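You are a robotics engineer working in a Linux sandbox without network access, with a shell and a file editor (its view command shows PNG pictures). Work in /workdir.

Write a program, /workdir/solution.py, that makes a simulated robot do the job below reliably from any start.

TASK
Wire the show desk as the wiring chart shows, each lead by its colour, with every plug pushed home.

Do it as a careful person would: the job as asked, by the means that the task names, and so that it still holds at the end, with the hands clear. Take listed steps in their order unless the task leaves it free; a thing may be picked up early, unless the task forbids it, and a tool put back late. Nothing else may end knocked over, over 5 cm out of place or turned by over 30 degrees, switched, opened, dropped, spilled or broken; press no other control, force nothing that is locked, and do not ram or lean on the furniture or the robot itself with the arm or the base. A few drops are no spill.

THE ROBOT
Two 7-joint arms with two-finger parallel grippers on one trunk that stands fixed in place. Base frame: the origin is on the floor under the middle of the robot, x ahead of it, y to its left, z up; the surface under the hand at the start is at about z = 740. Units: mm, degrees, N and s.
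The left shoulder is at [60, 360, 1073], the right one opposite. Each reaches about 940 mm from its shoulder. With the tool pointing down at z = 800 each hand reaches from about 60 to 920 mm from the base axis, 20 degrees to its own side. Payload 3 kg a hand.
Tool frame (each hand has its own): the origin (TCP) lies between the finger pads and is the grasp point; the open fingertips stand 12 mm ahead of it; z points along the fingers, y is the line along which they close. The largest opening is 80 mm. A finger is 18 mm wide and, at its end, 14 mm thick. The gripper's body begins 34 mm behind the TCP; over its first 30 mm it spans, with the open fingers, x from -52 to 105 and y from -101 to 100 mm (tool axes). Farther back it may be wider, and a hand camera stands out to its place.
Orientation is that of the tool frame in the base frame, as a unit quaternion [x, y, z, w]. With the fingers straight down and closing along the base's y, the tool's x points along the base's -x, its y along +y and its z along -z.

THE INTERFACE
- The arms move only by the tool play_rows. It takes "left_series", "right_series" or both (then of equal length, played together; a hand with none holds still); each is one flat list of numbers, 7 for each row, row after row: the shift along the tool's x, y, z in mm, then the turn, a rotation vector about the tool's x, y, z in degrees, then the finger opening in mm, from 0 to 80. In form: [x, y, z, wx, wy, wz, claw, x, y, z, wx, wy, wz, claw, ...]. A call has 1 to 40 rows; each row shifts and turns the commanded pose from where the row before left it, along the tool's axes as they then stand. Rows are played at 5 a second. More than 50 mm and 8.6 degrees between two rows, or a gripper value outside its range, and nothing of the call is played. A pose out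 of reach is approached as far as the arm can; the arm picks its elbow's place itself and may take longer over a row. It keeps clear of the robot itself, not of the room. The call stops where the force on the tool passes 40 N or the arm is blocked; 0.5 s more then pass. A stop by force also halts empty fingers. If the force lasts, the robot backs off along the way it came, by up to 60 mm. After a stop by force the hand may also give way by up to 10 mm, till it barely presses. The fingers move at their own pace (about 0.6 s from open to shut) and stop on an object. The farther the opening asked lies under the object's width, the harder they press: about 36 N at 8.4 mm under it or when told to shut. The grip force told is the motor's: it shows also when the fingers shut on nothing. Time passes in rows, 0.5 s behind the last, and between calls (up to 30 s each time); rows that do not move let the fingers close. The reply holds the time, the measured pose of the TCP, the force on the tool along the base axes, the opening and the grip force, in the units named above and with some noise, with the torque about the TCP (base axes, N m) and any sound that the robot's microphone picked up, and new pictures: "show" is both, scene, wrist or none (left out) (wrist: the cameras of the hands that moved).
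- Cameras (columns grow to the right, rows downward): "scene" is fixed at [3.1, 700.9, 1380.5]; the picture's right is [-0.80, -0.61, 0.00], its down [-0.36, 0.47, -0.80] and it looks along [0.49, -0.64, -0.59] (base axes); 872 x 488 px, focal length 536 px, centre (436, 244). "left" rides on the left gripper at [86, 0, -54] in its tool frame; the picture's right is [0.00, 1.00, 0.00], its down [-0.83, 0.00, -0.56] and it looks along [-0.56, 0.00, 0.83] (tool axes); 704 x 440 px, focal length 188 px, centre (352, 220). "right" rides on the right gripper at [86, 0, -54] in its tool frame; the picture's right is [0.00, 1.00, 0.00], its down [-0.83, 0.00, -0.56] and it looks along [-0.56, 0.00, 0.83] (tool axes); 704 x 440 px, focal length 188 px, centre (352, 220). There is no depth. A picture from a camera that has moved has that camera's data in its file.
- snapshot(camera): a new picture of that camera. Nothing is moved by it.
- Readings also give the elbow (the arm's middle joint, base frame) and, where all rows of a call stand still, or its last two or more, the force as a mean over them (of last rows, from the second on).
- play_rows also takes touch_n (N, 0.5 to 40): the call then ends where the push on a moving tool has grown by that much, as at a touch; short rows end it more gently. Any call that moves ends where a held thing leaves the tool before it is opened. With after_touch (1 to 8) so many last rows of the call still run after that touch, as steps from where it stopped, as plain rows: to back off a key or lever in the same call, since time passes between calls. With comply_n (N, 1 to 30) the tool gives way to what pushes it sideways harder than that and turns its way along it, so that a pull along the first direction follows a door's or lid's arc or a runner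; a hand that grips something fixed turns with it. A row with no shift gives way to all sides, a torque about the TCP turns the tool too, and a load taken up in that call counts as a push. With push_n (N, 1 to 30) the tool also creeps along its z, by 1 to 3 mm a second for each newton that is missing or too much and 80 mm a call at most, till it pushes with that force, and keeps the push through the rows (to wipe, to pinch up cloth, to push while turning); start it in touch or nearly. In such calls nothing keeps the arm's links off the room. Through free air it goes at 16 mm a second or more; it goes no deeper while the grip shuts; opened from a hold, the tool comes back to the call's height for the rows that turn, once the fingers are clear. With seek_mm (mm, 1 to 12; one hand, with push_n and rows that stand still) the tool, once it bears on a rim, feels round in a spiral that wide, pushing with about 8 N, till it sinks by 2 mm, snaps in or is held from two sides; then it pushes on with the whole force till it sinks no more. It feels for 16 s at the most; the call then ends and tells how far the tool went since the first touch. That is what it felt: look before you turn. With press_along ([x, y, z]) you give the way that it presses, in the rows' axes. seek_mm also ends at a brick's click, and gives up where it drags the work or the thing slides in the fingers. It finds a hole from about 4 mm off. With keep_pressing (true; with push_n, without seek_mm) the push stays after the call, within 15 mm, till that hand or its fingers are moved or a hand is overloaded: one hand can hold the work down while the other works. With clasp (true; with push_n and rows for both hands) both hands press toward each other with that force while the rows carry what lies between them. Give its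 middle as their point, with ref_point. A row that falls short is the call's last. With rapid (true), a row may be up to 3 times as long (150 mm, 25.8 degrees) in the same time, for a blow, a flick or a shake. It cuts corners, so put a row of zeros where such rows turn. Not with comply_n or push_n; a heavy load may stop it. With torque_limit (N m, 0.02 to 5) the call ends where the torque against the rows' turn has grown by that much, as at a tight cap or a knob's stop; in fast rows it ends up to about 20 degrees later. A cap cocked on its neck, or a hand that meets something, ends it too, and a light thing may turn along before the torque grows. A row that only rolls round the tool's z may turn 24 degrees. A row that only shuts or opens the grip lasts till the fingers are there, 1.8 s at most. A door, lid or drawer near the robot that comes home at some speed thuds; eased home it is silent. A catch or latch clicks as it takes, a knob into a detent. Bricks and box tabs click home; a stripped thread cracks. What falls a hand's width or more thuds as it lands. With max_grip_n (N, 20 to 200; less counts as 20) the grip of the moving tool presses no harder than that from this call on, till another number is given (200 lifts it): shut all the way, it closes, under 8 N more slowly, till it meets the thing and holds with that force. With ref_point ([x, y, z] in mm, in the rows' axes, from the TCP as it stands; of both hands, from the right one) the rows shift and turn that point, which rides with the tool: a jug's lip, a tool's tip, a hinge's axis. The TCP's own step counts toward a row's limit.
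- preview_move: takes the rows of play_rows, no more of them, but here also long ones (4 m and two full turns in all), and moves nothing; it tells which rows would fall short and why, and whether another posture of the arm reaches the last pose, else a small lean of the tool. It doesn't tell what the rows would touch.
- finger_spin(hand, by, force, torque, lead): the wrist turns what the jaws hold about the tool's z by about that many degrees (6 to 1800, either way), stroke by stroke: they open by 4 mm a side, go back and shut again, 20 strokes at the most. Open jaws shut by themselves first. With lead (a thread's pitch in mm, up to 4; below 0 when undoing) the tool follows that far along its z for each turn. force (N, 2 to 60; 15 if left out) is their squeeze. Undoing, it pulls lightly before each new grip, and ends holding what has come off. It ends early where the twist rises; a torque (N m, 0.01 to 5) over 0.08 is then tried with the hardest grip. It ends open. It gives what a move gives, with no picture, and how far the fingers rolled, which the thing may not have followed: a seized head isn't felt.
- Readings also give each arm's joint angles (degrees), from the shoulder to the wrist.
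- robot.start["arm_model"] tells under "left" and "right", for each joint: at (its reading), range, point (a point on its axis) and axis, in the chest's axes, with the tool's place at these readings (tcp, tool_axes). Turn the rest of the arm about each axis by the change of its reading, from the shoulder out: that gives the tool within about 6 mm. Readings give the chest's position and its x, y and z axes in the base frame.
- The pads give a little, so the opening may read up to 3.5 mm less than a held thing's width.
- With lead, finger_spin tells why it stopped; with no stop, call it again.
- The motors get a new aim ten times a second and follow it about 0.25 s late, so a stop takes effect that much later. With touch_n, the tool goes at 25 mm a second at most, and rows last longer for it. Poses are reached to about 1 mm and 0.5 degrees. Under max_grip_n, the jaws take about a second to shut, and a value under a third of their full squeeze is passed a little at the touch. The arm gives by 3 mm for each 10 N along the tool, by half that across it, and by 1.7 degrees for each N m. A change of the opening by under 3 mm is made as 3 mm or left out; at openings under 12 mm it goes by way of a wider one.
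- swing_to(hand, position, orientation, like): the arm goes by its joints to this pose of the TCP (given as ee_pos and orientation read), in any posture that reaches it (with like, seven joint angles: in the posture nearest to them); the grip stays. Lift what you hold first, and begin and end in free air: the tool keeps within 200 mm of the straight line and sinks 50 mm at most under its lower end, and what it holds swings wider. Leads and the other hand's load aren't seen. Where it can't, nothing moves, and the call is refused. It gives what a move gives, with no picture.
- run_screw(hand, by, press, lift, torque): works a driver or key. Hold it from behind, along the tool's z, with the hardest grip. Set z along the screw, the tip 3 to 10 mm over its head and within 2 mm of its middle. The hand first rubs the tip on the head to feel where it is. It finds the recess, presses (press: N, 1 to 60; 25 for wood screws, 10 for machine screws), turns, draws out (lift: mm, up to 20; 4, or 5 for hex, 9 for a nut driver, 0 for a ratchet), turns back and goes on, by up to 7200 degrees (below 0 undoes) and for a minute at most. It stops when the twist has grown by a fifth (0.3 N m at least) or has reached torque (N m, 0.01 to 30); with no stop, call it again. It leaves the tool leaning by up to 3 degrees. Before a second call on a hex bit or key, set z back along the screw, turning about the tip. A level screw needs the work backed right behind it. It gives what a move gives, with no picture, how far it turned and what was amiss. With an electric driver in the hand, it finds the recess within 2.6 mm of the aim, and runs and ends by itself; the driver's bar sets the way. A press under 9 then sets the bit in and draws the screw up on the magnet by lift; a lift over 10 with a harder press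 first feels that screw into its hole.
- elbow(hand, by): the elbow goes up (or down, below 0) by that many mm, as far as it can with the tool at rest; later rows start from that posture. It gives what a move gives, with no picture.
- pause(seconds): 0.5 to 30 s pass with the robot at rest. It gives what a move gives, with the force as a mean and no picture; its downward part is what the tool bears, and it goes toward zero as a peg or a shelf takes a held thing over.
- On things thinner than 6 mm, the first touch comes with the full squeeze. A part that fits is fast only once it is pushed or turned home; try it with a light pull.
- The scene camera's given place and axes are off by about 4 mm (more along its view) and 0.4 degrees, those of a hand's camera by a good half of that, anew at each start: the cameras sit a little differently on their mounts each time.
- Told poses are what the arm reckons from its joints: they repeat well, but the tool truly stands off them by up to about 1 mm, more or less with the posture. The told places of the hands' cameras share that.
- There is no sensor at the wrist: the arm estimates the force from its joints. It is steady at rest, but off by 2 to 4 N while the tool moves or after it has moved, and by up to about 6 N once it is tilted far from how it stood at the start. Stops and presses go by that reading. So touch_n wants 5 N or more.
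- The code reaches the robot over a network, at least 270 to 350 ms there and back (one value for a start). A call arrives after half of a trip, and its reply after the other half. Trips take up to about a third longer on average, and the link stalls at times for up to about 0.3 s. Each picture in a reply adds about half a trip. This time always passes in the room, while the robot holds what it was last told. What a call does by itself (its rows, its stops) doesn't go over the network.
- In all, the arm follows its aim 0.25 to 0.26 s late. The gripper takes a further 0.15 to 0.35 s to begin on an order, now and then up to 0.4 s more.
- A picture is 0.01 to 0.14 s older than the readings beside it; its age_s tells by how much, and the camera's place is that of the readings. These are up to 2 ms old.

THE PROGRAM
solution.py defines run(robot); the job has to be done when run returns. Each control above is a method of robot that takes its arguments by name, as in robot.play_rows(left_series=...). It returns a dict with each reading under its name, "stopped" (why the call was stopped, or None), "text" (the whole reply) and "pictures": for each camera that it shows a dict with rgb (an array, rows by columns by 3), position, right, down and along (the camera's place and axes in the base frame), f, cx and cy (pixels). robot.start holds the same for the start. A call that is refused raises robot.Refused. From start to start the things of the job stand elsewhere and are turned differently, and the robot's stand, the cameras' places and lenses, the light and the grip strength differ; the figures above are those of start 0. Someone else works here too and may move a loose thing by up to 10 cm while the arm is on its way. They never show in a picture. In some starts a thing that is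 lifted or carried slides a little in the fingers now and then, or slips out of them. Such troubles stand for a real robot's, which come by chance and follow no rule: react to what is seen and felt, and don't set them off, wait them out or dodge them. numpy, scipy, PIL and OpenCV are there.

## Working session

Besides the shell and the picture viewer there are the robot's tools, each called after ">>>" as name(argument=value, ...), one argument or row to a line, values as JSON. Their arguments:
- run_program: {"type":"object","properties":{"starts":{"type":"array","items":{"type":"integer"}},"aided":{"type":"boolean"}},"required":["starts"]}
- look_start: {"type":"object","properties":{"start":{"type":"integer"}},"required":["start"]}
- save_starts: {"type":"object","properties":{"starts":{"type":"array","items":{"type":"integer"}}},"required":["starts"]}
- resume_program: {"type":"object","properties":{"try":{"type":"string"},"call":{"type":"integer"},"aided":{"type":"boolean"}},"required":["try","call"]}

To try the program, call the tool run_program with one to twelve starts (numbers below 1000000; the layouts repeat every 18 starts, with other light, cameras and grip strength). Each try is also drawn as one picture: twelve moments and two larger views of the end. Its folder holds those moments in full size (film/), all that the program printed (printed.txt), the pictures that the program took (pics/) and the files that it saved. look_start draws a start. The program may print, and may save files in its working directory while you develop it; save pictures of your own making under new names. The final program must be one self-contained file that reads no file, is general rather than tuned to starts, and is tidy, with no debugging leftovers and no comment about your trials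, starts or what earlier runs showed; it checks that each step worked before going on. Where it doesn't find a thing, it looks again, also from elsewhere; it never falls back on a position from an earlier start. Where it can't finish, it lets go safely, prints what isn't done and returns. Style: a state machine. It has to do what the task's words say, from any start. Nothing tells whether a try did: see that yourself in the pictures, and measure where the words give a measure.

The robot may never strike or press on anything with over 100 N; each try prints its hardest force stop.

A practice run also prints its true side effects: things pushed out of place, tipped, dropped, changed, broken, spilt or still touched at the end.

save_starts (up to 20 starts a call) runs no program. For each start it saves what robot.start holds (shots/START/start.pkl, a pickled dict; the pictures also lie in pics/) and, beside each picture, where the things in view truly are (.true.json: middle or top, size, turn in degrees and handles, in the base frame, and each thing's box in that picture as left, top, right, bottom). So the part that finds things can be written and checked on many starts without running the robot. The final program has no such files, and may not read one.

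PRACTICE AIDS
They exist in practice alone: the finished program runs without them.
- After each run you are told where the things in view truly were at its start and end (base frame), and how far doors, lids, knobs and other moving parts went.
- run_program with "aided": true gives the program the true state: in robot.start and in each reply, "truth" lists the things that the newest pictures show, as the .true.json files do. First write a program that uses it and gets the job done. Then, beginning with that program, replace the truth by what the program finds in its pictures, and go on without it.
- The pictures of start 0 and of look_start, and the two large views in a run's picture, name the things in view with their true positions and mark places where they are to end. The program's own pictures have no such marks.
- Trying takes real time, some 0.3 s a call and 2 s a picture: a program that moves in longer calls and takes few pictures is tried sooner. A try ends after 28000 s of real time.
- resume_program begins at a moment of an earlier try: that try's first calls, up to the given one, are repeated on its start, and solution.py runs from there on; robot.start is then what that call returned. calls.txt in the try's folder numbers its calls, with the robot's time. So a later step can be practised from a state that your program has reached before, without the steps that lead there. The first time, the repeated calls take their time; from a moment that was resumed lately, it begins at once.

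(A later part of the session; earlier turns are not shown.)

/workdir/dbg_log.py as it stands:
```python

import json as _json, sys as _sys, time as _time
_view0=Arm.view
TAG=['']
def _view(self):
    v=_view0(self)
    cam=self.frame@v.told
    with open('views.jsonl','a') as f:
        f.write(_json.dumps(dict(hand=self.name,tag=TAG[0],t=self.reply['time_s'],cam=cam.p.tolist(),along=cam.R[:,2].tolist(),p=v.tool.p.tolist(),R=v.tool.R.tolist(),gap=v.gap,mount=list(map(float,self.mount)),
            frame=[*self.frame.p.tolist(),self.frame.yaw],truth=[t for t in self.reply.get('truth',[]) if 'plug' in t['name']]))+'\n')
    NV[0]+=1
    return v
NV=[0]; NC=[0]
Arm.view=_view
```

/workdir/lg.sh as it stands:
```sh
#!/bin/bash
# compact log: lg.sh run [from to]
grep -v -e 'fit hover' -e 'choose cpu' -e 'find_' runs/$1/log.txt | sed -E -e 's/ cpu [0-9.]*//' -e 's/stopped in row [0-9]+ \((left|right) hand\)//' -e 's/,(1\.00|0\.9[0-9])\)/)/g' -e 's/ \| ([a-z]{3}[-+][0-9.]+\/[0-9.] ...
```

```bash
cd /workdir && cat > lg2.sh <<'EOF'
#!/bin/bash
# very compact log
./lg.sh "$@" | grep -v -e ' pick tcp.*gap [0-9.]*$' -e "heard: snap" -e 'push tcp.*standoff -\?[01]\.[0-9]$' -e 'fit hand.* m \(1.00\|0.[89]\)' -e 'leant' | sed -E -e 's/ at \[[^]]*\]//' -e 's/ gap [0-9]+ cost 0.00//' -e 's/ tilt 8 / /' -e 's/ survey v/ v/' -e 's/ choose / > /' -e 's/ [A-Z][md]=//g' | cut -c1-180
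EOF
chmod +x lg2.sh; ./lg2.sh 007_start1 0 700; echo; ./lg2.sh 007_start8 | grep -v short | head -70
```

```text
51.7 v15 Om(-147,-97,6.6,-12) Od(-174,-154,7.6,-10,0.89) Km(-88,-22,6.8,29) Kd(-63,-77,6.5,27) Bm(-47,-252,6.6,-32) Bd(-79,-303,6.3,-31)
64.8 v18 Ym(-80,198,6.4,-3) Yd(-85,257,6.6,-7) Gm(-110,300,7.3,8) Gd(-104,358,7.0,10) Rm(-76,45,7.3,24) Rd(-101,100,7.5,24)
64.8 > Rm try1 yaw 24 | Om:0.3 Od:0.5 Bm:0.3
92.9 push tcp [-15. 62.2 38. ] yaw 0.2 tilt 6.0 gap 13.7 standoff -2.6
103.5 v23 Ym(-80,198,6.7,-2) Yd(-85,257,6.8,-7) Gm(-111,300,7.5,8) Gd(-105,357,7.2,11) Rd(-67,126,7.8,12)
103.5 > Gd try1 yaw 11 | Om:0.3 Od:0.5 Bm:0.3
138.7 v28 Ym(-80,198,6.9,-3) Yd(-80,255,7.2,-8) Gm(-93,285,8.1,17) Rd(-67,126,8.1,12)
138.7 > Yd try1 yaw -32 gap 37 cost 0.58 | Yd:0.6 Gm:X Om:0.3 Od:0.5 Bm:0.3
164.3 push tcp [ -9.4 395.1 41. ] yaw 0.1 tilt 5.8 gap 20.2 standoff -3.8
174.7 v33 Ym(-81,201,6.8,-29) Gm(-29,328,7.4,-36) Rd(-67,126,7.8,11)
174.7 > Rd try1 yaw 11 | Gm:X Om:0.3 Od:0.5 Bm:0.3
203.0 push tcp [-13.8 257.8 37.9] yaw 0.1 tilt 4.1 gap 13.8 standoff -2.8
212.5 v38 Ym(-81,200,6.9,-29) Gm(-29,328,7.7,-36)
212.5 > Gm try1 yaw -28 gap 14 cost 0.37 TUG to [-227.2 320.6 21.3] | Gm:X Om:0.3 Od:0.5 Bm:0.3 -> tug
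 ! 226.5 [-170. 381.9 22.6] F [7.7, -1.2, 2.6] gap 2.5 [": TOUCH
226.5 tug tcp [-170. 381.9 22.6] yaw -17.8 tilt 8.5 gap 2.5
 ! short 231.1 [-172.7 382.2 88.2] [3.3 0.6]
238.8 v41 Ym(-81,201,7.1,-31) Gm(-25,328,7.8,-31)
238.8 > Ym try1 yaw -31 | Gm:X Om:0.3 Od:0.5 Bm:0.3
273.2 v46 Gm? -> survey
280.9 v49 Gm(-23,331,6.8,-35,0.88)
292.6 v52 Om(-147,-97,6.6,-13) Od(-173,-153,7.4,-11) Km(-88,-21,6.7,28) Kd(-62,-76,6.4,26) Bm(-47,-252,6.6,-32) Bd(-79,-303,6.2,-32)
292.6 > Om try1 yaw -13 gap 26 cost 0.30 | Gm:X Om:0.3 Od:0.3 Bm:0.3
328.8 v57 Od(-171,-160,7.6,-41) Km(-88,-22,7.1,28) Kd(-63,-77,6.7,27) Bm(-48,-252,6.8,-32) Bd(-79,-303,6.3,-31)
328.8 > Km try1 yaw 28 | Gm:X Od:0.3 Bm:0.3
 fit hand [ 0.1 -0.1 -0.3] [-0. 5.7 -0.5] m 0.40 v 61
344.7 carry -> lay_down
350.2 lay_down tcp [-103.7 -22. 14.4] yaw -0.1 tilt 8.1 gap 11.6
360.9 v62 Od(-189,-142,11.1,-67,0.84) Km(-101,-21,7.5,2) Kd(-61,-77,6.8,29) Bm(-47,-252,6.7,-32) Bd(-79,-303,6.3,-31)
360.9 > Bd try1 yaw -31 | Gm:X Kd:0.1 Bm:0.3
400.0 v67 Od(-189,-141,8.8,-64,0.89) Km(-101,-21,7.4,2) Kd(-61,-77,6.6,29) Bm(-46,-254,6.7,-4)
400.0 > Km try2 yaw 2 | Gm:X Od:0.3 Kd:0.1
 fit hand [0.1 0.3 0.8] [0. 1.7 0.3] m 0.64 v 71
434.4 v72 Od(-185,-134,8.8,-81,0.83) Kd(-50,-79,6.8,20) Bm(-46,-254,6.7,-3)
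434.4 > Od try1 yaw -81 | Gm:X Kd:0.1
473.3 v77 Kd(-48,-79,6.6,20) Bm(-46,-254,6.7,-3)
473.3 > Kd try1 ASIDE [-70. -59.3 6.5] yaw 14 gap 24 cost 0.10 | Gm:X Kd:0.1
486.0 lift -> lay_down
491.6 lay_down tcp [-72.8 -59.8 14.6] yaw 0.3 tilt 8.0 gap 11.6
502.9 v81 Kd(-69,-60,6.4,14) Bm(-46,-254,6.4,-4)
502.9 > Bm try1 yaw -4 | Gm:X
537.5 v86 Kd(-69,-61,6.7,14)
548.4 v89 Gm(-24,330,7.7,-35)
548.4 > Gm try2 yaw 5 gap 14 cost 0.78 TUG to [-203.5 259.5 21.3] | Gm:X Kd:0.4 -> tug
 ! 561.5 [-165.4 339.3 23.6] F [4.9, 0.4, 2.0] gap 2.5 [": TOUCH
561.5 tug tcp [-165.4 339.3 23.6] yaw 14.0 tilt 8.6 gap 2.5
573.1 v92 Gm(-24,329,7.4,-31)
573.1 > Gm try3 yaw 17 gap 14 cost 0.68 TUG to [-192.5 234.5 21.3] | Gm:X Kd:0.4 -> tug
 ! 585.9 [-164.7 320.7 23.1] F [5.0, 2.7, 2.6] gap 2.5 [": TOUCH
585.9 tug tcp [-164.7 320.7 23.1] yaw 25.1 tilt 8.5 gap 2.5
596.9 v95 Gm(-25,326,7.5,-23)
596.9 > Gm try4 yaw -7 gap 14 cost 0.23 TUG to [-122. 329.9 21.3] | Gm:X Kd:0.4 -> tug
610.7 tug tcp [-123.3 329.7 15.6] yaw 19.8 tilt 7.9 gap 2.6
621.7 v98 Gm(-73,349,9.4,16,0.77)
633.6 v101 Kd(-69,-61,6.7,14)
633.6 > Kd try2 yaw 14 gap 22 cost 0.40 | Gm:X Kd:0.4
668.4 v106
681.3 v109 Gm(-73,349,8.8,16,0.80)
681.3 > Gm try5 yaw 16 gap 14 cost 0.98 TUG to [-209.7 340.6 21.3] | Gm:X -> tug
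 ! 694.3 [-201.5 336.4 24.4] F [4.7, 0.8, 1.1] gap 3.1 [": TOUCH
694.3 tug tcp [-201.5 336.4 24.4] yaw 4.4 tilt 8.8 gap 3.1
 ! short 702.0 [-155.8 342.8 109.4] [123. 19.]
 ! short 703.2 [-156.7 340.7 109.2] [135.8 19. ]
 ! short 704.5 [-155.3 336.9 109.4] [293.2 19. ]

48.2 v15 Om(-150,-45,6.0,-3) Od(-153,-106,6.7,-4) Km(-43,-37,6.9,2) Kd(-40,-97,6.7,1) Bm(-97,-235,6.7,-15) Bd(-112,-293,6.2,-14)
60.5 v18 Ym(-97,153,7.7,-3) Yd(-94,212,7.0,-3) Gm(-136,317,7.5,-27) Gd(-109,371,6.8,-27) Rm(-102,37,9.9,7) Rd(-110,96,9.4,7)
53.8 > Km try1 yaw 2 | Om:0.3 Od:0.3
101.3 v23 Om(-150,-46,6.5,-3) Od(-153,-106,6.5,-3,0.89) Kd(-40,-97,6.7,2) Bm(-97,-235,6.4,-15) Bd(-112,-293,6.0,-14)
101.3 > Od try1 yaw -3 gap 26 cost 0.30 | Om:X Od:0.3
136.9 v28 Om(-139,-37,8.0,43,0.87) Kd(-17,-97,7.0,43) Bm(-97,-235,6.6,-15) Bd(-112,-293,6.1,-14)
136.9 > Bm try1 yaw -15 | Om:0.3 Kd:X
171.7 v33 Om(-119,-10,6.6,49) Kd? Bd(-111,-292,6.3,-32) -> survey
180.0 v36 Om(-119,-11,7.5,48) Kd? Bd(-111,-292,6.7,-32) -> survey
188.4 v39 Om(-119,-10,6.6,50) Kd(-18,-97,6.8,44,0.86) Bd(-110,-293,5.3,-33)
199.6 v42 Ym(-97,153,7.5,-3) Yd(-94,212,6.9,-3) Gm(-136,317,7.3,-28) Gd(-109,371,6.7,-27) Rm(-102,36,9.6,7) Rd(-110,96,9.2,7)
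199.6 > Rm try1 yaw 7 gap 20 cost 0.08 | Rm:0.1 Om:X Kd:X
235.3 v47 Ym(-97,153,7.6,-3) Yd(-94,212,6.8,-3) Gm(-136,317,7.4,-27) Gd(-109,371,6.7,-27) Rd(-72,125,8.9,16)
235.3 > Ym try1 yaw -27 gap 40 cost 0.50 | Ym:0.5 Rd:X Om:X Kd:X
 ! 261.8 [-36.7 131.5 40. ] F [-0.9, 0.3, -0.4] gap 20.3 ['heard: pop']
261.8 push tcp [-36.7 131.5 40. ] yaw 1.5 tilt 6.0 gap 20.3 standoff 15.0
276.9 push tcp [-24.9 132. 41.2] yaw 1.0 tilt 2.7 gap 20.3 standoff 2.6
286.2 v53 Yd(-90,213,6.5,16) Gm(-136,317,7.4,-27) Gd(-109,371,6.8,-27) Rd(-62,120,8.9,16)
286.2 > Gd try1 yaw -27 | Rd:X Om:X Kd:X
321.0 v58 Yd(-90,213,6.7,16) Gm(-105,278,7.7,-26) Rd(-62,120,9.2,16)
321.0 > Yd try1 yaw 16 | Rd:X Om:X Kd:X
358.1 v63 Gm(-104,277,8.0,-26) Rd(-62,121,9.6,16)
358.1 > Rd try1 yaw 24 gap 14 cost 0.14 TUG to [-188. 103.8 21.3] | Rd:X Om:X Kd:X -> tug
372.9 tug tcp [-188.1 103.9 16.5] yaw 8.2 tilt 7.9 gap 3.1
383.6 v66 Gm(-104,277,7.9,-26) Rd(-144,158,8.0,62)
383.6 > Rd try2 yaw 62 | Om:X Kd:X
398.1 v70 Gm(-104,277,7.5,-26) Rd(-143,158,7.7,62)
398.1 > Rd try3 yaw 62 gap 14 cost 0.16 TUG to [-216.6 121.5 21.3] | Om:X Kd:X -> tug
404.6 tug tcp [-152. 144.5 140.5] yaw 56.0 tilt 5.5 gap 14.0
412.0 v73 Gm(-104,277,7.8,-26) Rd(-144,158,8.4,62)
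412.0 > Rd try4 yaw 62 | Om:X Kd:X
426.4 v77 Gm(-104,277,7.7,-26) Rd(-143,158,8.3,62)
426.4 > Rd try5 yaw 62 gap 14 cost 0.16 TUG to [-217. 121.7 21.3] | Om:X Kd:X -> tug
433.0 tug tcp [-151.8 145.4 140.8] yaw 56.2 tilt 5.6 gap 14.0
440.2 v80 Gm(-104,277,7.6,-26) Rd(-143,158,7.9,62)
440.2 > Rd try6 yaw 62 | Om:X Kd:X
454.2 v84 Gm(-104,277,7.7,-26) Rd(-143,158,8.5,62)
454.2 > Rd try7 yaw 62 gap 14 cost 0.17 TUG to [-247.3 130.9 21.3] | Om:X Kd:X -> tug
460.3 tug tcp [-155.8 135.7 141.2] yaw 54.8 tilt 5.1 gap 13.7
467.5 v87 Gm(-103,277,7.5,-26) Rd(-143,157,8.4,62)
467.5 > Rd try8 yaw 62 | Om:X Kd:X
481.5 v91 Gm(-104,277,8.0,-26) Rd(-144,158,8.7,62)
492.6 v94 Om(-119,-10,6.3,48) Kd? Bd(-111,-293,5.7,-32) -> survey
500.4 v97 Om(-119,-10,6.7,47) Kd? Bd(-111,-292,6.7,-32) -> survey
508.8 v100 Om(-119,-10,6.4,49) Kd(-17,-97,6.4,44,0.84) Bd(-110,-293,5.3,-33)
508.8 > Om try1 | Om:X Kd:X
508.8 > Kd try1 | Om:X Kd:X
508.8 > Bd try1 yaw -33 | Om:X Kd:X
550.7 v105 Om(-118,-9,6.6,49) Kd? -> survey
558.6 v108 Om(-118,-9,6.7,49) Kd(-18,-107,5.8,173,0.66)
558.6 > Kd try2 | Om:0.4 Kd:X
569.7 v111 Gm(-104,277,7.4,-26) Rd(-143,158,7.8,62)
569.7 > Gm try1 yaw -26 | Om:0.4 Kd:X
610.8 v116 Rd(-143,158,7.7,61)
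621.7 v119 Om(-118,-9,6.2,49) Kd? -> survey
629.2 v122 Om(-118,-9,6.7,49) Kd? -> survey
637.2 v125 Om(-118,-9,6.3,50) Kd(-17,-97,7.0,44,0.86)
637.2 > Kd try3 | Om:0.5 Kd:X
637.2 > Om try2 yaw 50 gap 22 cost 0.48 | Om:0.5 Kd:X
662.3 push tcp [-11.9 18.3 46.2] yaw 0.1 tilt 5.5 gap 16.0 standoff -2.1
672.7 v130 Kd(-163,-141,5.1,-15)
672.7 > Kd try4 yaw -15 gap 22 cost 0.40 | Kd:0.4
693.8 v134 Kd? -> survey
701.4 v137 Kd? -> survey
709.5 v140 Kd?
709.5 > Kd try5
709.5 > Kd try6
709.5 > Kd try7
709.5 > Kd try8
720.3 v143 Rd(-144,158,8.0,61)
```

```bash
cd /workdir && wc -l src/*.py && cat build.sh && cat src/a_base.py src/b_view.py src/c_desk.py
```

```text
  133 src/a_base.py
  123 src/b_view.py
  139 src/c_desk.py
  166 src/d_plug.py
  109 src/e_cords.py
  130 src/f_grasp.py
  136 src/g_order.py
  118 src/m_arm.py
  319 src/p_job.py
 1373 total
#!/bin/bash
cd /workdir
cat src/[a-y]_*.py > solution.py
if [ "$1" != final ]; then cat dbg_log.py dbg_job.py $2 >> solution.py; fi
python3 -m py_compile solution.py && wc -l solution.py
"""Wire the show desk as its chart shows.

The program finds the row of devices, reads the chart and measures the sockets.  Then it looks
over the leads, chooses the next plug so that no cord comes to lie on one that is still loose, and
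pushes it home, till the pictures show every plug in its socket.

Lengths are in mm and angles in degrees.  Poses are in the desk frame: its origin lies on the table
at the middle of the devices' fronts, with x into the panels, y to the left and z up.
"""
import itertools
from dataclasses import dataclass
from functools import cached_property

import cv2
import numpy as np
from scipy import ndimage
from scipy.optimize import least_squares
from scipy.spatial.transform import Rotation
from scipy.special import expit

TABLE_HEIGHT = 740.0
DEVICE_HEIGHT, SOCKET_HEIGHT = 60.0, 32.0
MIXER_PORTS, DEVICE_PORTS = 8, 6

BODY, BOOT = 28.0, 10.0             # lengths of a plug's body and of its strain relief
CORD_RADIUS, CORD_LENGTH = 2.2, 400.0


@dataclass(frozen=True)
class Kind:
    """A lead's colour (hue; None for black) and the shape of its plugs."""
    hue: float
    width: float
    height: float
    tip: float
    round: bool


KINDS = {
    'yellow': Kind(46.0, 21.0, 12.0, 9.0, False),
    'green': Kind(135.0, 16.0, 14.0, 13.0, False),
    'red': Kind(2.0, 15.0, 15.0, 30.0, True),
    'orange': Kind(25.0, 17.0, 11.0, 9.0, False),
    'black': Kind(None, 13.0, 13.0, 10.0, True),
    'blue': Kind(218.0, 21.0, 12.0, 9.0, False),
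}
COLOURS = list(KINDS)


# ---------------------------------------------------------------------------------- geometry

def turn(axes, *angles):
    return Rotation.from_euler(axes, [angles], degrees=True).as_matrix()[0]


def heading(yaw):
    yaw = np.radians(yaw)
    return np.stack([np.cos(yaw), np.sin(yaw), np.zeros_like(yaw)], axis=-1)


def bearing(vector):
    return np.degrees(np.arctan2(vector[1], vector[0]))


def wrap(angle, period=360.0):
    return (angle + period / 2) % period - period / 2


def box(xs, ys, zs):
    """All points with these x, y and z values."""
    return np.stack(np.meshgrid(xs, ys, zs, indexing='ij'), axis=-1).reshape(-1, 3).astype(float)


def outside(x, y, back, front, half_width):
    """How far points lie outside a rectangle along the x axis; below 0 within it."""
    along, across = np.maximum(back - x, x - front), np.abs(y) - half_width
    return np.hypot(np.maximum(along, 0), np.maximum(across, 0)) + np.minimum(np.maximum(along, across), 0)


@dataclass(eq=False)
class Pose:
    """A place and the axes that go with it."""
    p: np.ndarray
    R: np.ndarray

    def out(self, points):
        return np.asarray(points, float) @ self.R.T + self.p

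    def into(self, points):
        return (np.asarray(points, float) - self.p) @ self.R

    def __matmul__(self, other):
        return Pose(self.out(other.p), self.R @ other.R)

    def inverse(self):
        return Pose(-self.p @ self.R, self.R.T)

    def shifted(self, shift):
        return Pose(self.p + shift, self.R)

    def at_height(self, z):
        return Pose(np.array([self.p[0], self.p[1], z]), self.R)

    def nudged(self, change):
        """Shifted by change[:3] and turned by change[3:], both along its own axes."""
        change = np.asarray(change, float)
        return self @ Pose(change[:3], Rotation.from_rotvec(change[3:], degrees=True).as_matrix())

    @property
    def yaw(self):
        return bearing(self.R[:, 0])

    @property
    def pitch(self):
        """How far the x axis points upward."""
        return np.degrees(np.arcsin(np.clip(self.R[2, 0], -1, 1)))


def level(x, y, z, yaw=0.0):
    """The upright pose at this place that faces along yaw."""
    c, s, _ = heading(yaw)
    return Pose(np.array([x, y, z], float), np.array([[c, -s, 0.0], [s, c, 0.0], [0.0, 0.0, 1.0]]))


def tool_at(x, y, z, yaw=0.0, tilt=0.0):
    """Fingers down, camera behind them, facing along yaw; tilt swings the fingers forward."""
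    c, s, _ = heading(tilt)
    return level(x, y, z, yaw) @ Pose(np.zeros(3), np.array([[-c, 0.0, s], [0.0, 1.0, 0.0], [-s, 0.0, -c]]))


def facing(tool):
    return bearing(tool.R[:, 1]) - 90.0


# ---------------------------------------------------------------------------------- pictures

HUE_BANDS = {                       # lowest hue, highest hue, least chroma against the grey level
    'yellow': (36, 66, 0.30), 'green': (100, 170, 0.15), 'red': (-20, 13, 0.25),
    'orange': (13, 36, 0.40), 'blue': (195, 245, 0.22),
}


def pixel_values(image, pixels, beyond=0.0):
    """The image's values at these (column, row) places, between pixels too."""
    if image.ndim == 3:
        return np.stack([pixel_values(image[..., k], pixels, beyond) for k in range(3)], axis=-1)
    return ndimage.map_coordinates(image, [pixels[..., 1], pixels[..., 0]], np.float32, 1, cval=beyond)


def disc(size):
    return cv2.getStructuringElement(cv2.MORPH_ELLIPSE, (size, size))


class Paint:
    """Which pixels of a picture have which lead's colour, once its greys are made neutral."""

    def __init__(self, rgb, usable, span):
        """span: a width in pixels that no black thing of interest fills."""
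        grey = rgb.mean(axis=2)
        plain = usable & (grey > 0.8 * np.median(grey[usable])) & (np.ptp(rgb, axis=2) < 0.3 * grey)
        white = np.median(rgb[plain if plain.sum() > 200 else usable], axis=0)
        self.rgb = cv2.GaussianBlur((rgb / np.maximum(white, 1)).astype(np.float32), (0, 0), 0.6)
        self.grey = self.rgb.mean(axis=2)
        hue = cv2.cvtColor(self.rgb, cv2.COLOR_RGB2HSV)[..., 0]
        spread = np.ptp(self.rgb, axis=2)
        chroma = spread / np.clip(self.grey * 1.4, 0.5, 1.0)
        self.masks = {colour: ((hue - low) % 360 < high - low) & (chroma > least) & usable
                      for colour, (low, high, least) in HUE_BANDS.items()}
        self.hued = np.any(list(self.masks.values()), axis=0)
        ground = cv2.morphologyEx(np.minimum(self.grey, 1.15), cv2.MORPH_CLOSE, disc(int(span) | 1))
        self.masks['black'] = (self.grey < 0.6 * ground) & (spread < 0.13) & usable & ~self.hued
        self._strengths = {'black': -np.log(self.grey + 0.1) / 0.8}

    def foreign(self, colour):
        return self.hued & ~self.masks[colour]

    def strength(self, colour):
        """An image that is about 1 on this colour and 0 on the greys around it."""
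        if colour not in self._strengths:
            mix = np.cos(np.radians(KINDS[colour].hue - np.array([0, 120, 240])))
            tint = self.rgb @ mix.astype(np.float32) / np.sqrt(self.grey + 0.05)
            tint[self.foreign(colour)] = 0
            own = self.masks[colour]
            self._strengths[colour] = np.clip(tint / (np.median(tint[own]) if own.any() else 1.0), -0.2, 1.0)
        return self._strengths[colour]


class View:
    """A hand camera's picture, with the camera's pose corrected for the error of its mount."""

    def __init__(self, picture, frame, tool, gap, mount):
        self.rgb = np.asarray(picture['rgb'])[..., :3].astype(np.float32)
        self.grey = self.rgb.mean(axis=2)
        u, _, v = np.linalg.svd(np.column_stack([picture[k] for k in ('right', 'down', 'along')]))
        self.told = frame.inverse() @ Pose(np.asarray(picture['position'], float), u @ v)
        self.camera = self.told.nudged(mount)
        self.f = float(picture['f'])
        self.centre = np.array([picture['cx'], picture['cy']]) - 0.5
        self.tool, self.gap = tool, gap
        self.open = self._past_gripper()

    @cached_property
    def paint(self):
        return Paint(self.rgb, self.open, np.clip(45 * self.f / self.camera.p[2], 25, 75))

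    def project(self, points, camera=None):
        q = (camera or self.camera).into(points)
        return self.centre + self.f * q[..., :2] / np.maximum(q[..., 2:], 1e-3)

    def on_panel(self, pixel):
        """The point of the devices' fronts that shows at this pixel."""
        ray = self.camera.R @ [*(pixel - self.centre) / self.f, 1.0]
        return self.camera.p - ray * self.camera.p[0] / ray[0]

    def sample(self, image, points, beyond=0.0):
        return pixel_values(image, self.project(points), beyond)

    def sees(self, points):
        return self.sample(self.open, points) > 0.99

    def outline(self, points):
        """The convex outline of these points in the picture."""
        return cv2.convexHull(self.project(points).astype(np.float32))[:, 0]

    def stencil(self, *solids):
        """The pixels that these convex solids cover."""
        mask = np.zeros(self.grey.shape, np.uint8)
        for solid in solids:
            corners = np.clip(self.outline(solid), -4000, 4000)
            cv2.fillConvexPoly(mask, np.round(corners * 16).astype(np.int32), 1, shift=4)
        return mask.astype(bool)

    def _past_gripper(self):
        solids = [box([-25, 25], [-110, 110], [-60, -32])]
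        for side in (-1, 1):
            inner = self.gap / 2 - 3
            pad = box([-12, 12], side * (inner + np.array([0, 20])), [-13, 15])
            root = box([-14, 14], side * (inner + np.array([6, 36])), [-40, -24])
            solids += [pad, np.vstack([pad[pad[:, 2] < 0], root])]
        return ~self.stencil(*(self.tool.out(solid) for solid in solids))


def colour_share(views, colour, points, covered=0.0):
    """For each point, the share of the views that show this colour there.

    Another lead's colour, which may lie over it, counts as the share covered.
    """
    own = seen = 0.0
    for view in views:
        pixels = view.project(points)
        own = own + pixel_values(view.paint.masks[colour], pixels)
        if covered:
            own = own + covered * pixel_values(view.paint.foreign(colour), pixels)
        seen = seen + pixel_values(view.open, pixels)
    return own / np.maximum(seen, 1.0)


# ---------------------------------------------------------------------------------- the devices

def find_row(views):
    """The desk frame, from the long edge between the devices' dark tops and their light fronts.

    None where no such edge shows.
    """
    along, depth = np.arange(-600.0, 601.0, 4.0), np.arange(330.0, 900.0, 2.0)
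    grid = np.stack(np.broadcast_arrays(depth[:, None], along, DEVICE_HEIGHT), axis=-1)
    logs = [np.where(view.open, np.log(view.grey + 8), np.nan) for view in views]
    best = (0.0, None, None, None)
    for yaw in np.arange(-30.0, 30.1, 1.0):
        points = grid @ turn('Z', yaw).T
        edge = np.zeros(grid.shape[:2])
        for view, log in zip(views, logs):
            light = view.sample(log, points, np.nan)
            front = np.roll(light, 2, axis=0)
            top = np.maximum(np.roll(light, -2, axis=0), np.roll(light, -4, axis=0))
            edge = np.maximum(edge, np.clip(np.nan_to_num(front - top) / 0.6, 0, 1) ** 2)
        score = edge[5:-5].sum(axis=1)
        k = int(score.argmax()) + 5
        if score.max() > best[0]:
            best = (score.max(), yaw, depth[k], edge[k - 2:k + 3].max(axis=0))
    score, yaw, front, edge = best
    if score < 70:
        return None
    runs, _ = ndimage.label(ndimage.binary_closing(ndimage.binary_opening(edge > 0.3, [1] * 4), [1] * 25))
    span = along[runs == np.bincount(runs[runs > 0]).argmax()]
    return level(0, 0, 0, yaw) @ level(front, (span[0] + span[-1]) / 2, 0)


def socket_marks(view):
    """The pixels at the middles of the dark sockets that this view shows on the light panels."""
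    cell = 0.5
    along = view.camera.p[1] + np.arange(230.0, -230.0, -cell)
    height = SOCKET_HEIGHT + np.arange(24.0, -24.0, -cell)
    points = np.stack(np.broadcast_arrays(0.0, along, height[:, None]), axis=-1)
    light = cv2.GaussianBlur(view.sample(view.grey, points), (0, 0), 1.0)
    seen = view.sees(points)
    panel = np.minimum(*(cv2.morphologyEx(light, cv2.MORPH_CLOSE, np.ones(size, np.uint8))
                         for size in ((29, 41), (1, 45))))
    dark = 1 - light / np.maximum(panel, 1)
    blobs, _ = ndimage.label(ndimage.binary_opening(dark > 0.25, disc(7)))
    marks = []
    for k, (rows, cols) in enumerate(ndimage.find_objects(blobs), 1):
        blob = blobs == k
        tall, wide = (rows.stop - rows.start) * cell, (cols.stop - cols.start) * cell
        if not (4 <= tall <= 14 and 5 <= wide <= 20 and blob[rows, cols].mean() > 0.65):
            continue
        near = ndimage.binary_dilation(blob, iterations=4)
        ring = ndimage.binary_dilation(near, iterations=5) & ~near
        if not seen[ring].all() or np.percentile(light[ring], 5) < 0.72 * np.median(light[ring]):
            continue
        weight = np.clip(dark / np.median(dark[blob]) - 0.25, 0, 0.5) * near
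        middle = np.tensordot(weight, points, 2) / weight.sum()
        if abs(middle[2] - SOCKET_HEIGHT) < 13:
            marks.append(view.project(middle))
    return marks


def measure_sockets(views):
    """Fits one camera's mount error and the line of sockets to views from several sides.

    Returns the mount error, the corrected desk frame and the sockets' y from left to right, or None.
    """
    mount = np.zeros(6)
    for _ in range(2):
        marks = []
        for view in views:
            view.camera = view.told.nudged(mount)
            marks += [(view.on_panel(pixel)[1], view, pixel) for pixel in socket_marks(view)]
        marks.sort(key=lambda mark: -mark[0])
        cuts = np.flatnonzero(np.diff([mark[0] for mark in marks]) < -14) + 1
        groups = [[marks[k] for k in group] for group in np.split(np.arange(len(marks)), cuts) if len(group) >= 2]
        if len(groups) < 5:
            return None

        def errors(x):
            cameras = {view: view.told.nudged(x[:6]) for view in views}
            points = level(x[6], 0, 0, x[7]).out(box([0], x[8:], [SOCKET_HEIGHT]))
            misses = [(view.project(point, cameras[view]) - pixel) / 0.4
                      for point, group in zip(points, groups) for _, view, pixel in group]
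            return np.concatenate([*misses, x[:3] / 5.0, x[3:6] / 0.3])

        first = [*mount, 0.0, 0.0, *(np.median([mark[0] for mark in group]) for group in groups)]
        fit = least_squares(errors, first, loss='soft_l1')
        mount = fit.x[:6]
    if np.median(np.abs(fit.fun[:-6])) > 2.0:
        return None
    return mount, level(fit.x[6], 0, 0, fit.x[7]), fit.x[8:]


def read_chart(view):
    """For each colour, the number of its port on the mixer and on the devices, from the left.

    None unless the whole chart shows.
    """
    along, rise = np.arange(340.0, -340.0, -1.0), np.arange(340.0, 0.0, -1.0)[:, None]
    easel = np.stack(np.broadcast_arrays(110 + 0.5 * rise, along, DEVICE_HEIGHT + 0.87 * rise), axis=-1)
    paint = Paint(view.sample(view.rgb, easel), view.sees(easel), 41)
    ends = []
    for colour in HUE_BANDS:
        parts, _ = ndimage.label(paint.masks[colour])
        strokes = []
        for k, (rows, _) in enumerate(ndimage.find_objects(parts), 1):
            part, tall = parts == k, rows.stop - rows.start
            if tall > 40 and part.sum() < 20 * tall:
                strokes.append([(np.flatnonzero(part[row]).mean(), row) for row in (rows.start, rows.stop - 1)])
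        ends += sorted(strokes, key=lambda stroke: stroke[0][1] - stroke[1][1])[:1]
    if len(ends) < 3:
        return None
    upper, lower = np.transpose(ends, (1, 0, 2))
    mixer, devices = read_ports(paint, upper, 1, MIXER_PORTS), read_ports(paint, lower, -1, DEVICE_PORTS)
    return mixer and devices and {colour: (mixer[colour], devices[colour]) for colour in COLOURS}


def read_ports(paint, ends, inward, count):
    """The number of the port at which each colour's line ends, along one row of the chart's ports."""
    ink = paint.rgb.min(axis=2)
    slope = np.median([(a[1] - b[1]) / (a[0] - b[0] + 1e-6) for a, b in itertools.combinations(ends, 2)])
    cols = np.arange(ink.shape[1], dtype=float)
    rows = slope * cols + np.median(ends[:, 1] - slope * ends[:, 0])
    light = np.min([pixel_values(ink, np.column_stack([cols, rows - inward * d])) for d in (0, 2)], axis=0)
    left, right = int(ends[:, 0].min()), int(ends[:, 0].max())
    runs, _ = ndimage.label(light < 0.6 * np.median(light[left:right + 1]))
    width = np.median(np.bincount(runs)[runs[ends[:, 0].astype(int)]])
    ports = [(run.start + run.stop) // 2 for run, in ndimage.find_objects(runs)
             if 0.7 * width < run.stop - run.start < 1.4 * width and left - 8 * width < run.start < right + 8 * width]
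    found = []
    for number, col in enumerate(ports):
        first, last = sorted(int(rows[col] + inward * width * d) for d in (0.65, 1.1))
        stub = np.s_[first:last + 1, max(col - 5, 0):col + 6]
        share = {colour: paint.masks[colour][stub].mean() for colour in COLOURS}
        colour = max(share, key=share.get)
        if share[colour] > 0.2:
            found.append((colour, number))
    return dict(found) if len(ports) == count and len(found) == len(dict(found)) == len(COLOURS) else None
```

```bash
cd /workdir && cat src/d_plug.py src/e_cords.py
```

```text
# ---------------------------------------------------------------------------------- the plugs
# A plug's frame has its origin in the middle of the body, x toward the tip and z up.

ON_TABLE = np.array([6.0, 6.0, 2.0, 4.0, 3.0, 12.0])    # how far a fit may stray: shifts, turns
UNDER_HAND = np.array([4.0, 4.0, 0.3, 1.0, 1.0, 6.0])
IN_HAND = np.array([1.0, 0.4, 4.0, 1.0, 8.0, 1.5])
IN_SOCKET = np.array([6.0, 1.0, 1.0, 1.0, 2.0, 2.0])


def rod(radii_at):
    """The rims of a round solid along x, from pairs of x and radius."""
    angles = np.linspace(0, 2 * np.pi, 24, endpoint=False)
    return np.vstack([np.column_stack([np.full(24, x), r * np.cos(angles), r * np.sin(angles)])
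                      for x, r in radii_at])


def body_points(kind):
    if kind.round:
        r, x = kind.width / 2, BODY / 2
        return rod([(-x, r - 0.5), (0.5 - x, r), (x - 0.5, r), (x, r - 0.5)])
    half, bevel = np.array([BODY, kind.width, kind.height]) / 2, 1.3
    return np.vstack([box([-1, 1], [-1, 1], [-1, 1]) * (half - bevel * (1 - axis)) for axis in np.eye(3)])


def tip_points(kind):
    if kind.round:
        return rod([(BODY / 2, 3.2), (BODY / 2 + kind.tip, 3.2)])
    return box([BODY / 2, BODY / 2 + kind.tip], np.array([-1, 1]) * (kind.width / 2 - 2.5),
               np.array([-1, 1]) * (kind.height / 2 - 2.5))


BOOT_POINTS = rod([(-BODY / 2, 3.4), (-BODY / 2 - BOOT, 2.6)])


@dataclass(eq=False)
class Plug:
    colour: str
    pose: Pose
    match: float = 0.0              # the share of its outline that the pictures bear out

    @property
    def kind(self):
        return KINDS[self.colour]

    def top(self):
        """Points all over the top of the body, the boot and the tip."""
        kind, half = self.kind, BODY / 2
        across = np.linspace(-1, 1, 5)
        return self.pose.out(np.vstack([
            box(np.linspace(-half, half, 8), across * kind.width / 2, [kind.height / 2]),
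            box(np.arange(-half - BOOT, half + kind.tip + 1, 3), across[::2] * 3.4, [3.4])]))


def outline_edges(view, colour, pose, span):
    """Points on the outline of a plug at this pose, and where the picture has an edge near each.

    Returns the points in the plug's frame, the outline's normals, the edges' pixels and their
    weights, or None where too little of the outline shows.
    """
    kind, paint = KINDS[colour], view.paint
    body = body_points(kind)
    corners = view.project(pose.out(body)).astype(np.float32)
    hull = cv2.convexHull(corners, returnPoints=False)[:, 0]
    if not 15 < cv2.arcLength(corners[hull], True) < 900:
        return None
    points, normals = [], []
    for a, b in zip(hull, np.roll(hull, -1)):
        du, dv = corners[b] - corners[a]
        length = np.hypot(du, dv)
        count = max(int(round(length / 1.5)), int(length > 0.7))
        points += [body[a] + (body[b] - body[a]) * (k + 0.5) / count for k in range(count)]
        normals += [np.array([dv, -du]) / (length + 1e-9)] * count
    points, normals = np.array(points), np.array(normals)
    pixels = view.project(pose.out(points))
    covers = [view.outline(pose.out(BOOT_POINTS))]
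    if colour == 'black':
        covers.append(view.outline(pose.out(tip_points(kind))))
    free = np.array([all(cv2.pointPolygonTest(cover, tuple(map(float, pixel)), True) < -1.5 for cover in covers)
                     for pixel in pixels + normals])
    hidden = ~view.open | paint.foreign(colour)
    free &= pixel_values(hidden, pixels + 1.5 * normals, 1.0) + pixel_values(hidden, pixels - normals, 1.0) < 0.2
    if free.sum() < 8:
        return None
    points, normals, pixels = points[free], normals[free], pixels[free]
    steps = np.arange(-span - 1, span + 1.01, 0.25)
    profile = pixel_values(paint.strength(colour), pixels[:, None] + steps[:, None] * normals[:, None])
    drop, steps = profile[:, :-8] - profile[:, 8:], steps[4:-4]
    peak = (drop * (1 - 0.3 * (steps / span) ** 2)).argmax(axis=1)
    height = drop[np.arange(len(peak)), peak]
    near = np.clip(drop - 0.7 * height[:, None], 0, None) * (np.abs(steps - steps[peak][:, None]) < 1.6)
    edges = pixels + normals * ((near @ steps) / (near.sum(axis=1) + 1e-9))[:, None]
    return points, normals, edges, np.clip(height / 0.3, 0, 1) * (height > 0.1)


def fit_plug(views, colour, guess, freedom, reach=5.0):
    """Moves a plug from the guessed pose till its outline lies on the pictures' edges."""
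    change, match = np.zeros(7), 0.0      # the pose's change, and the outline's swell in pixels
    freedom = np.append(freedom, 0.4)
    for span in (reach, reach, 3.0, 2.0, 2.0):
        found = [(view, outline_edges(view, colour, guess.nudged(change[:6]), span)) for view in views]
        found = [(view, *edges) for view, edges in found if edges]
        if not found:
            return Plug(colour, guess)
        weight = np.concatenate([edges[-1] for edges in found])

        def misses(x):
            pose = guess.nudged(x[:6])
            return x[6] + np.concatenate([((view.project(pose.out(points)) - edges) * normals).sum(axis=1)
                                          for view, points, normals, edges, _ in found])

        change = least_squares(lambda x: np.concatenate([misses(x) * weight / 0.7, x / freedom]),
                               change, loss='soft_l1', xtol=1e-3, ftol=1e-3, max_nfev=8).x
        match = np.mean(weight * (np.abs(misses(change)) < 1.0))
    return Plug(colour, guess.nudged(change[:6]), match)


def body_share(views, plug):
    """How much of the plug's body shows its colour."""
    inside = box(np.linspace(-11, 11, 7), np.linspace(-1, 1, 3) * (plug.kind.width / 2 - 3), [0])
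    return colour_share(views, plug.colour, plug.pose.out(inside), 0.5).mean()


def tail_share(views, plug):
    """How well the pictures show a cord of the plug's colour behind it and none ahead of it."""
    steps = np.arange(3.0, 28.0, 2.0)
    bends = np.arange(-4, 5)[:, None] * 2.0 * (np.clip(steps - BOOT, 0, None) / 18) ** 1.5
    line = np.stack(np.broadcast_arrays(BODY / 2 + steps, bends, -steps / 12), axis=-1)
    behind, ahead = (colour_share(views, plug.colour, plug.pose.out(line * [way, 1, 1]), 0.5).mean(axis=1).max()
                     for way in (-1, 1))
    return behind - 0.5 * ahead


def find_plugs(views, colour, area):
    """The loose plugs of this colour in this area of the table, best first."""
    kind = KINDS[colour]
    points = area.grid(kind.height / 2)
    fill = ndimage.gaussian_filter(colour_share(views, colour, points), 4.0 / area.cell)
    fill -= 0.5 * ndimage.uniform_filter(fill, int(50 / area.cell))
    peaks = np.argwhere((fill > 0.45) & (fill == ndimage.maximum_filter(fill, int(18 / area.cell))))
    inside = box(np.linspace(-12, 12, 7), np.linspace(-1, 1, 3) * (kind.width / 2 - 2), [0])
    beside = box(np.linspace(-12, 12, 7), np.array([-1, 1]) * (kind.width / 2 + 4), [0])
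    tail = box(np.arange(-17, -38, -4), [0], [-1])
    axes = np.array([level(0, 0, 0, yaw).R for yaw in range(0, 360, 6)])
    shifts = box(np.arange(-9, 10, 3), [-2, 0, 2], [0])
    plugs = []
    for peak in sorted(map(tuple, peaks), key=lambda peak: -fill[peak])[:7]:
        if any(np.linalg.norm(plug.pose.p - points[peak]) < 14 for plug in plugs):
            continue

        def cover(local):
            places = np.einsum('yij,skj->yski', axes, shifts[:, None] + local) + points[peak]
            return colour_share(views, colour, places).mean(axis=2)

        score = cover(inside) - 0.6 * cover(beside) + 0.5 * cover(tail) - 0.3 * cover(tail[:2] * [-1, 1, 1])
        k, j = np.unravel_index(score.argmax(), score.shape)
        plug = fit_plug(views, colour, Pose(points[peak] + axes[k] @ shifts[j], axes[k]), ON_TABLE)
        reverse = Plug(colour, plug.pose.nudged([0, 0, 0, 0, 0, 180]), plug.match)
        plug = max(plug, reverse, key=lambda way: tail_share(views, way))
        if (plug.match > 0.55 and kind.height / 2 - 3 < plug.pose.p[2] < 24 and plug.pose.p[0] < -10
                and body_share(views, plug) > 0.6 and tail_share(views, plug) > 0.2):
            plugs.append(plug)
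    plugs.sort(key=lambda plug: -plug.match)
    return [plug for k, plug in enumerate(plugs)
            if all(np.linalg.norm(plug.pose.p - better.pose.p) > 11 for better in plugs[:k])]


# ---------------------------------------------------------------------------------- the cords

class Area:
    """The part of the table before the devices that one arm looks after, as a grid."""
    cell = 2.0

    def __init__(self, side):
        self.xs = np.arange(-330.0, -7.0, self.cell)
        self.ys = np.arange(-340.0, 340.0, self.cell) + 220.0 * side

    def grid(self, z):
        return np.stack(np.broadcast_arrays(self.xs[:, None], self.ys, z), axis=-1)

    def cells(self, points):
        """The (column, row) places of these points in the grid."""
        return (points[..., [1, 0]] - [self.ys[0], self.xs[0]]) / self.cell


class Cords:
    """Where each lead lies or hangs: the points in space that all views leave to its colour."""

    def __init__(self, views, area):
        self.area = area
        heights = np.arange(CORD_RADIUS, SOCKET_HEIGHT + 12, 3.0)[:, None, None]
        space = np.stack([area.grid(z) for z in heights.ravel()])
        codes = [self._codes(view, space) for view in views]
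        possible = np.all(codes, axis=0)
        needed = np.where((heights == CORD_RADIUS) & (area.xs[:, None] < -240), 1, 2)
        self.points, self.maps = {}, {}
        for bit, colour in enumerate(COLOURS):
            filled = possible & (sum(code >> bit & 1 for code in codes) >= needed)
            flat = filled[0]
            aloft = filled & (ndimage.distance_transform_edt(~flat) * area.cell > 3 + 0.4 * heights)
            count = aloft.sum(axis=0)
            height = np.where(count, (aloft * heights).sum(axis=0) / np.maximum(count, 1), CORD_RADIUS)
            self.maps[colour] = flat | (count >= (1 if colour == 'black' else 2))
            self.points[colour] = area.grid(height)[self.maps[colour]]

    @staticmethod
    def _codes(view, points):
        """One bit for each colour that the view shows at a point, and all bits where it can't see."""
        light = view.paint.rgb.max(axis=2)
        dark_line = view.open & (light < 0.62 * cv2.morphologyEx(light, cv2.MORPH_CLOSE, disc(9)))
        masks = {**view.paint.masks, 'black': view.paint.masks['black'] | dark_line}
        image = np.where(view.open, 0, 128).astype(np.uint8)
        for bit, colour in enumerate(COLOURS):
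            image |= cv2.dilate(masks[colour].astype(np.uint8), disc(3)) << bit
        pixels = view.project(points)
        return ndimage.map_coordinates(image, [pixels[..., 1], pixels[..., 0]], order=0, cval=128)

    def trace(self, plug, length):
        """Follows the cord from this plug's boot; returns poses 5 mm apart that face along it."""
        ridge = ndimage.gaussian_filter(self.maps[plug.colour].astype(np.float32), 1.0)
        covered = np.any(list(self.maps.values()), axis=0)
        gain = np.maximum(np.minimum(ridge / 0.3, 1) + 0.5 * ridge, 0.5 * covered) - 0.5
        bends = np.arange(-32.0, 33.0, 8.0)
        paths = np.array([[[*plug.pose.out([-BODY / 2 - BOOT, 0, 0])[:2], plug.pose.yaw + 180]]])
        scores, best = np.zeros(1), (0.0, [])
        for _ in range(int(length / 5)):
            steps = (paths[:, -1:] + box([0], [0], bends)).reshape(-1, 3)
            steps += 5 * heading(steps[:, 2])
            totals = (scores[:, None] - (bends / 45) ** 2).ravel() + pixel_values(gain, self.area.cells(steps))
            order = np.argsort(-totals)
            _, distinct = np.unique(np.round(steps[order] / [2, 2, 16]), axis=0, return_index=True)
            keep = order[np.sort(distinct)[:80]]
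            paths, scores = np.hstack([paths[keep // len(bends)], steps[keep, None]]), totals[keep]
            if scores[0] > best[0]:
                best = (scores[0], paths[0, 1:])
        return [level(x, y, 0, yaw) for x, y, yaw in best[1]]

    def drop_shadows(self, plugs):
        """Shadows look black, too: puts the cord that runs from these plugs in place of the black points."""
        dark, cord = self.points['black'], [np.zeros((0, 3))]
        for path in filter(None, (self.trace(plug, CORD_LENGTH) for plug in plugs)):
            near = np.array([np.hypot(*(dark - step.p)[:, :2].T) < 3 for step in path])
            seen = np.flatnonzero(near.any(axis=1))
            if len(seen):
                heights = np.interp(range(len(path)), seen, [dark[near[k], 2].mean() for k in seen])
                cord += [step.out(box([0], [-2.5, 2.5], [z])) for step, z in zip(path, heights)]
        self.points['black'] = np.vstack(cord)

    def around(self, plug, tail=30.0):
        """For each colour, its points without this plug itself and the first stretch of its cord."""
        kind, half = plug.kind, BODY / 2
        own = self.points[plug.colour]
        x, y, _ = plug.pose.into(own).T
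        keep = outside(x, y, -half - BOOT, half, kind.width / 2) > 7
        for step in self.trace(plug, tail):
            keep &= np.hypot(*(own - step.p)[:, :2].T) > 7
        return {**self.points, plug.colour: own[keep]}


def guess_cord(first, second, bend_y):
    """The likely run of a cord between two plug poses: a V with its bend at this y.

    Returns its points, and how unsure each is.
    """
    a, b = (pose.out([[-BODY / 2 - BOOT, 0, 0], [-BODY / 2 - BOOT - 10, 0, 0]]) for pose in (first, second))
    bends = box(min(a[1, 0], b[1, 0]) - np.arange(0.0, 220.0, 4.0), [bend_y], [0])
    lengths = np.linalg.norm(bends - a[1], axis=1) + np.linalg.norm(bends - b[1], axis=1)
    corners = np.vstack([a, bends[np.abs(lengths - CORD_LENGTH).argmin()], b[::-1]])
    run = np.append(0, np.cumsum(np.linalg.norm(np.diff(corners, axis=0), axis=1)))
    along = np.linspace(0, run[-1], 81)
    points = np.column_stack([np.interp(along, run, corners[:, k]) for k in range(3)])
    sag = np.maximum(first.p[2] - 0.3 * along, second.p[2] - 0.3 * along[::-1])
    points[:, 2] = np.maximum(sag, CORD_RADIUS)
    return points, 2.0 + 0.06 * np.minimum(along, along[::-1])
```

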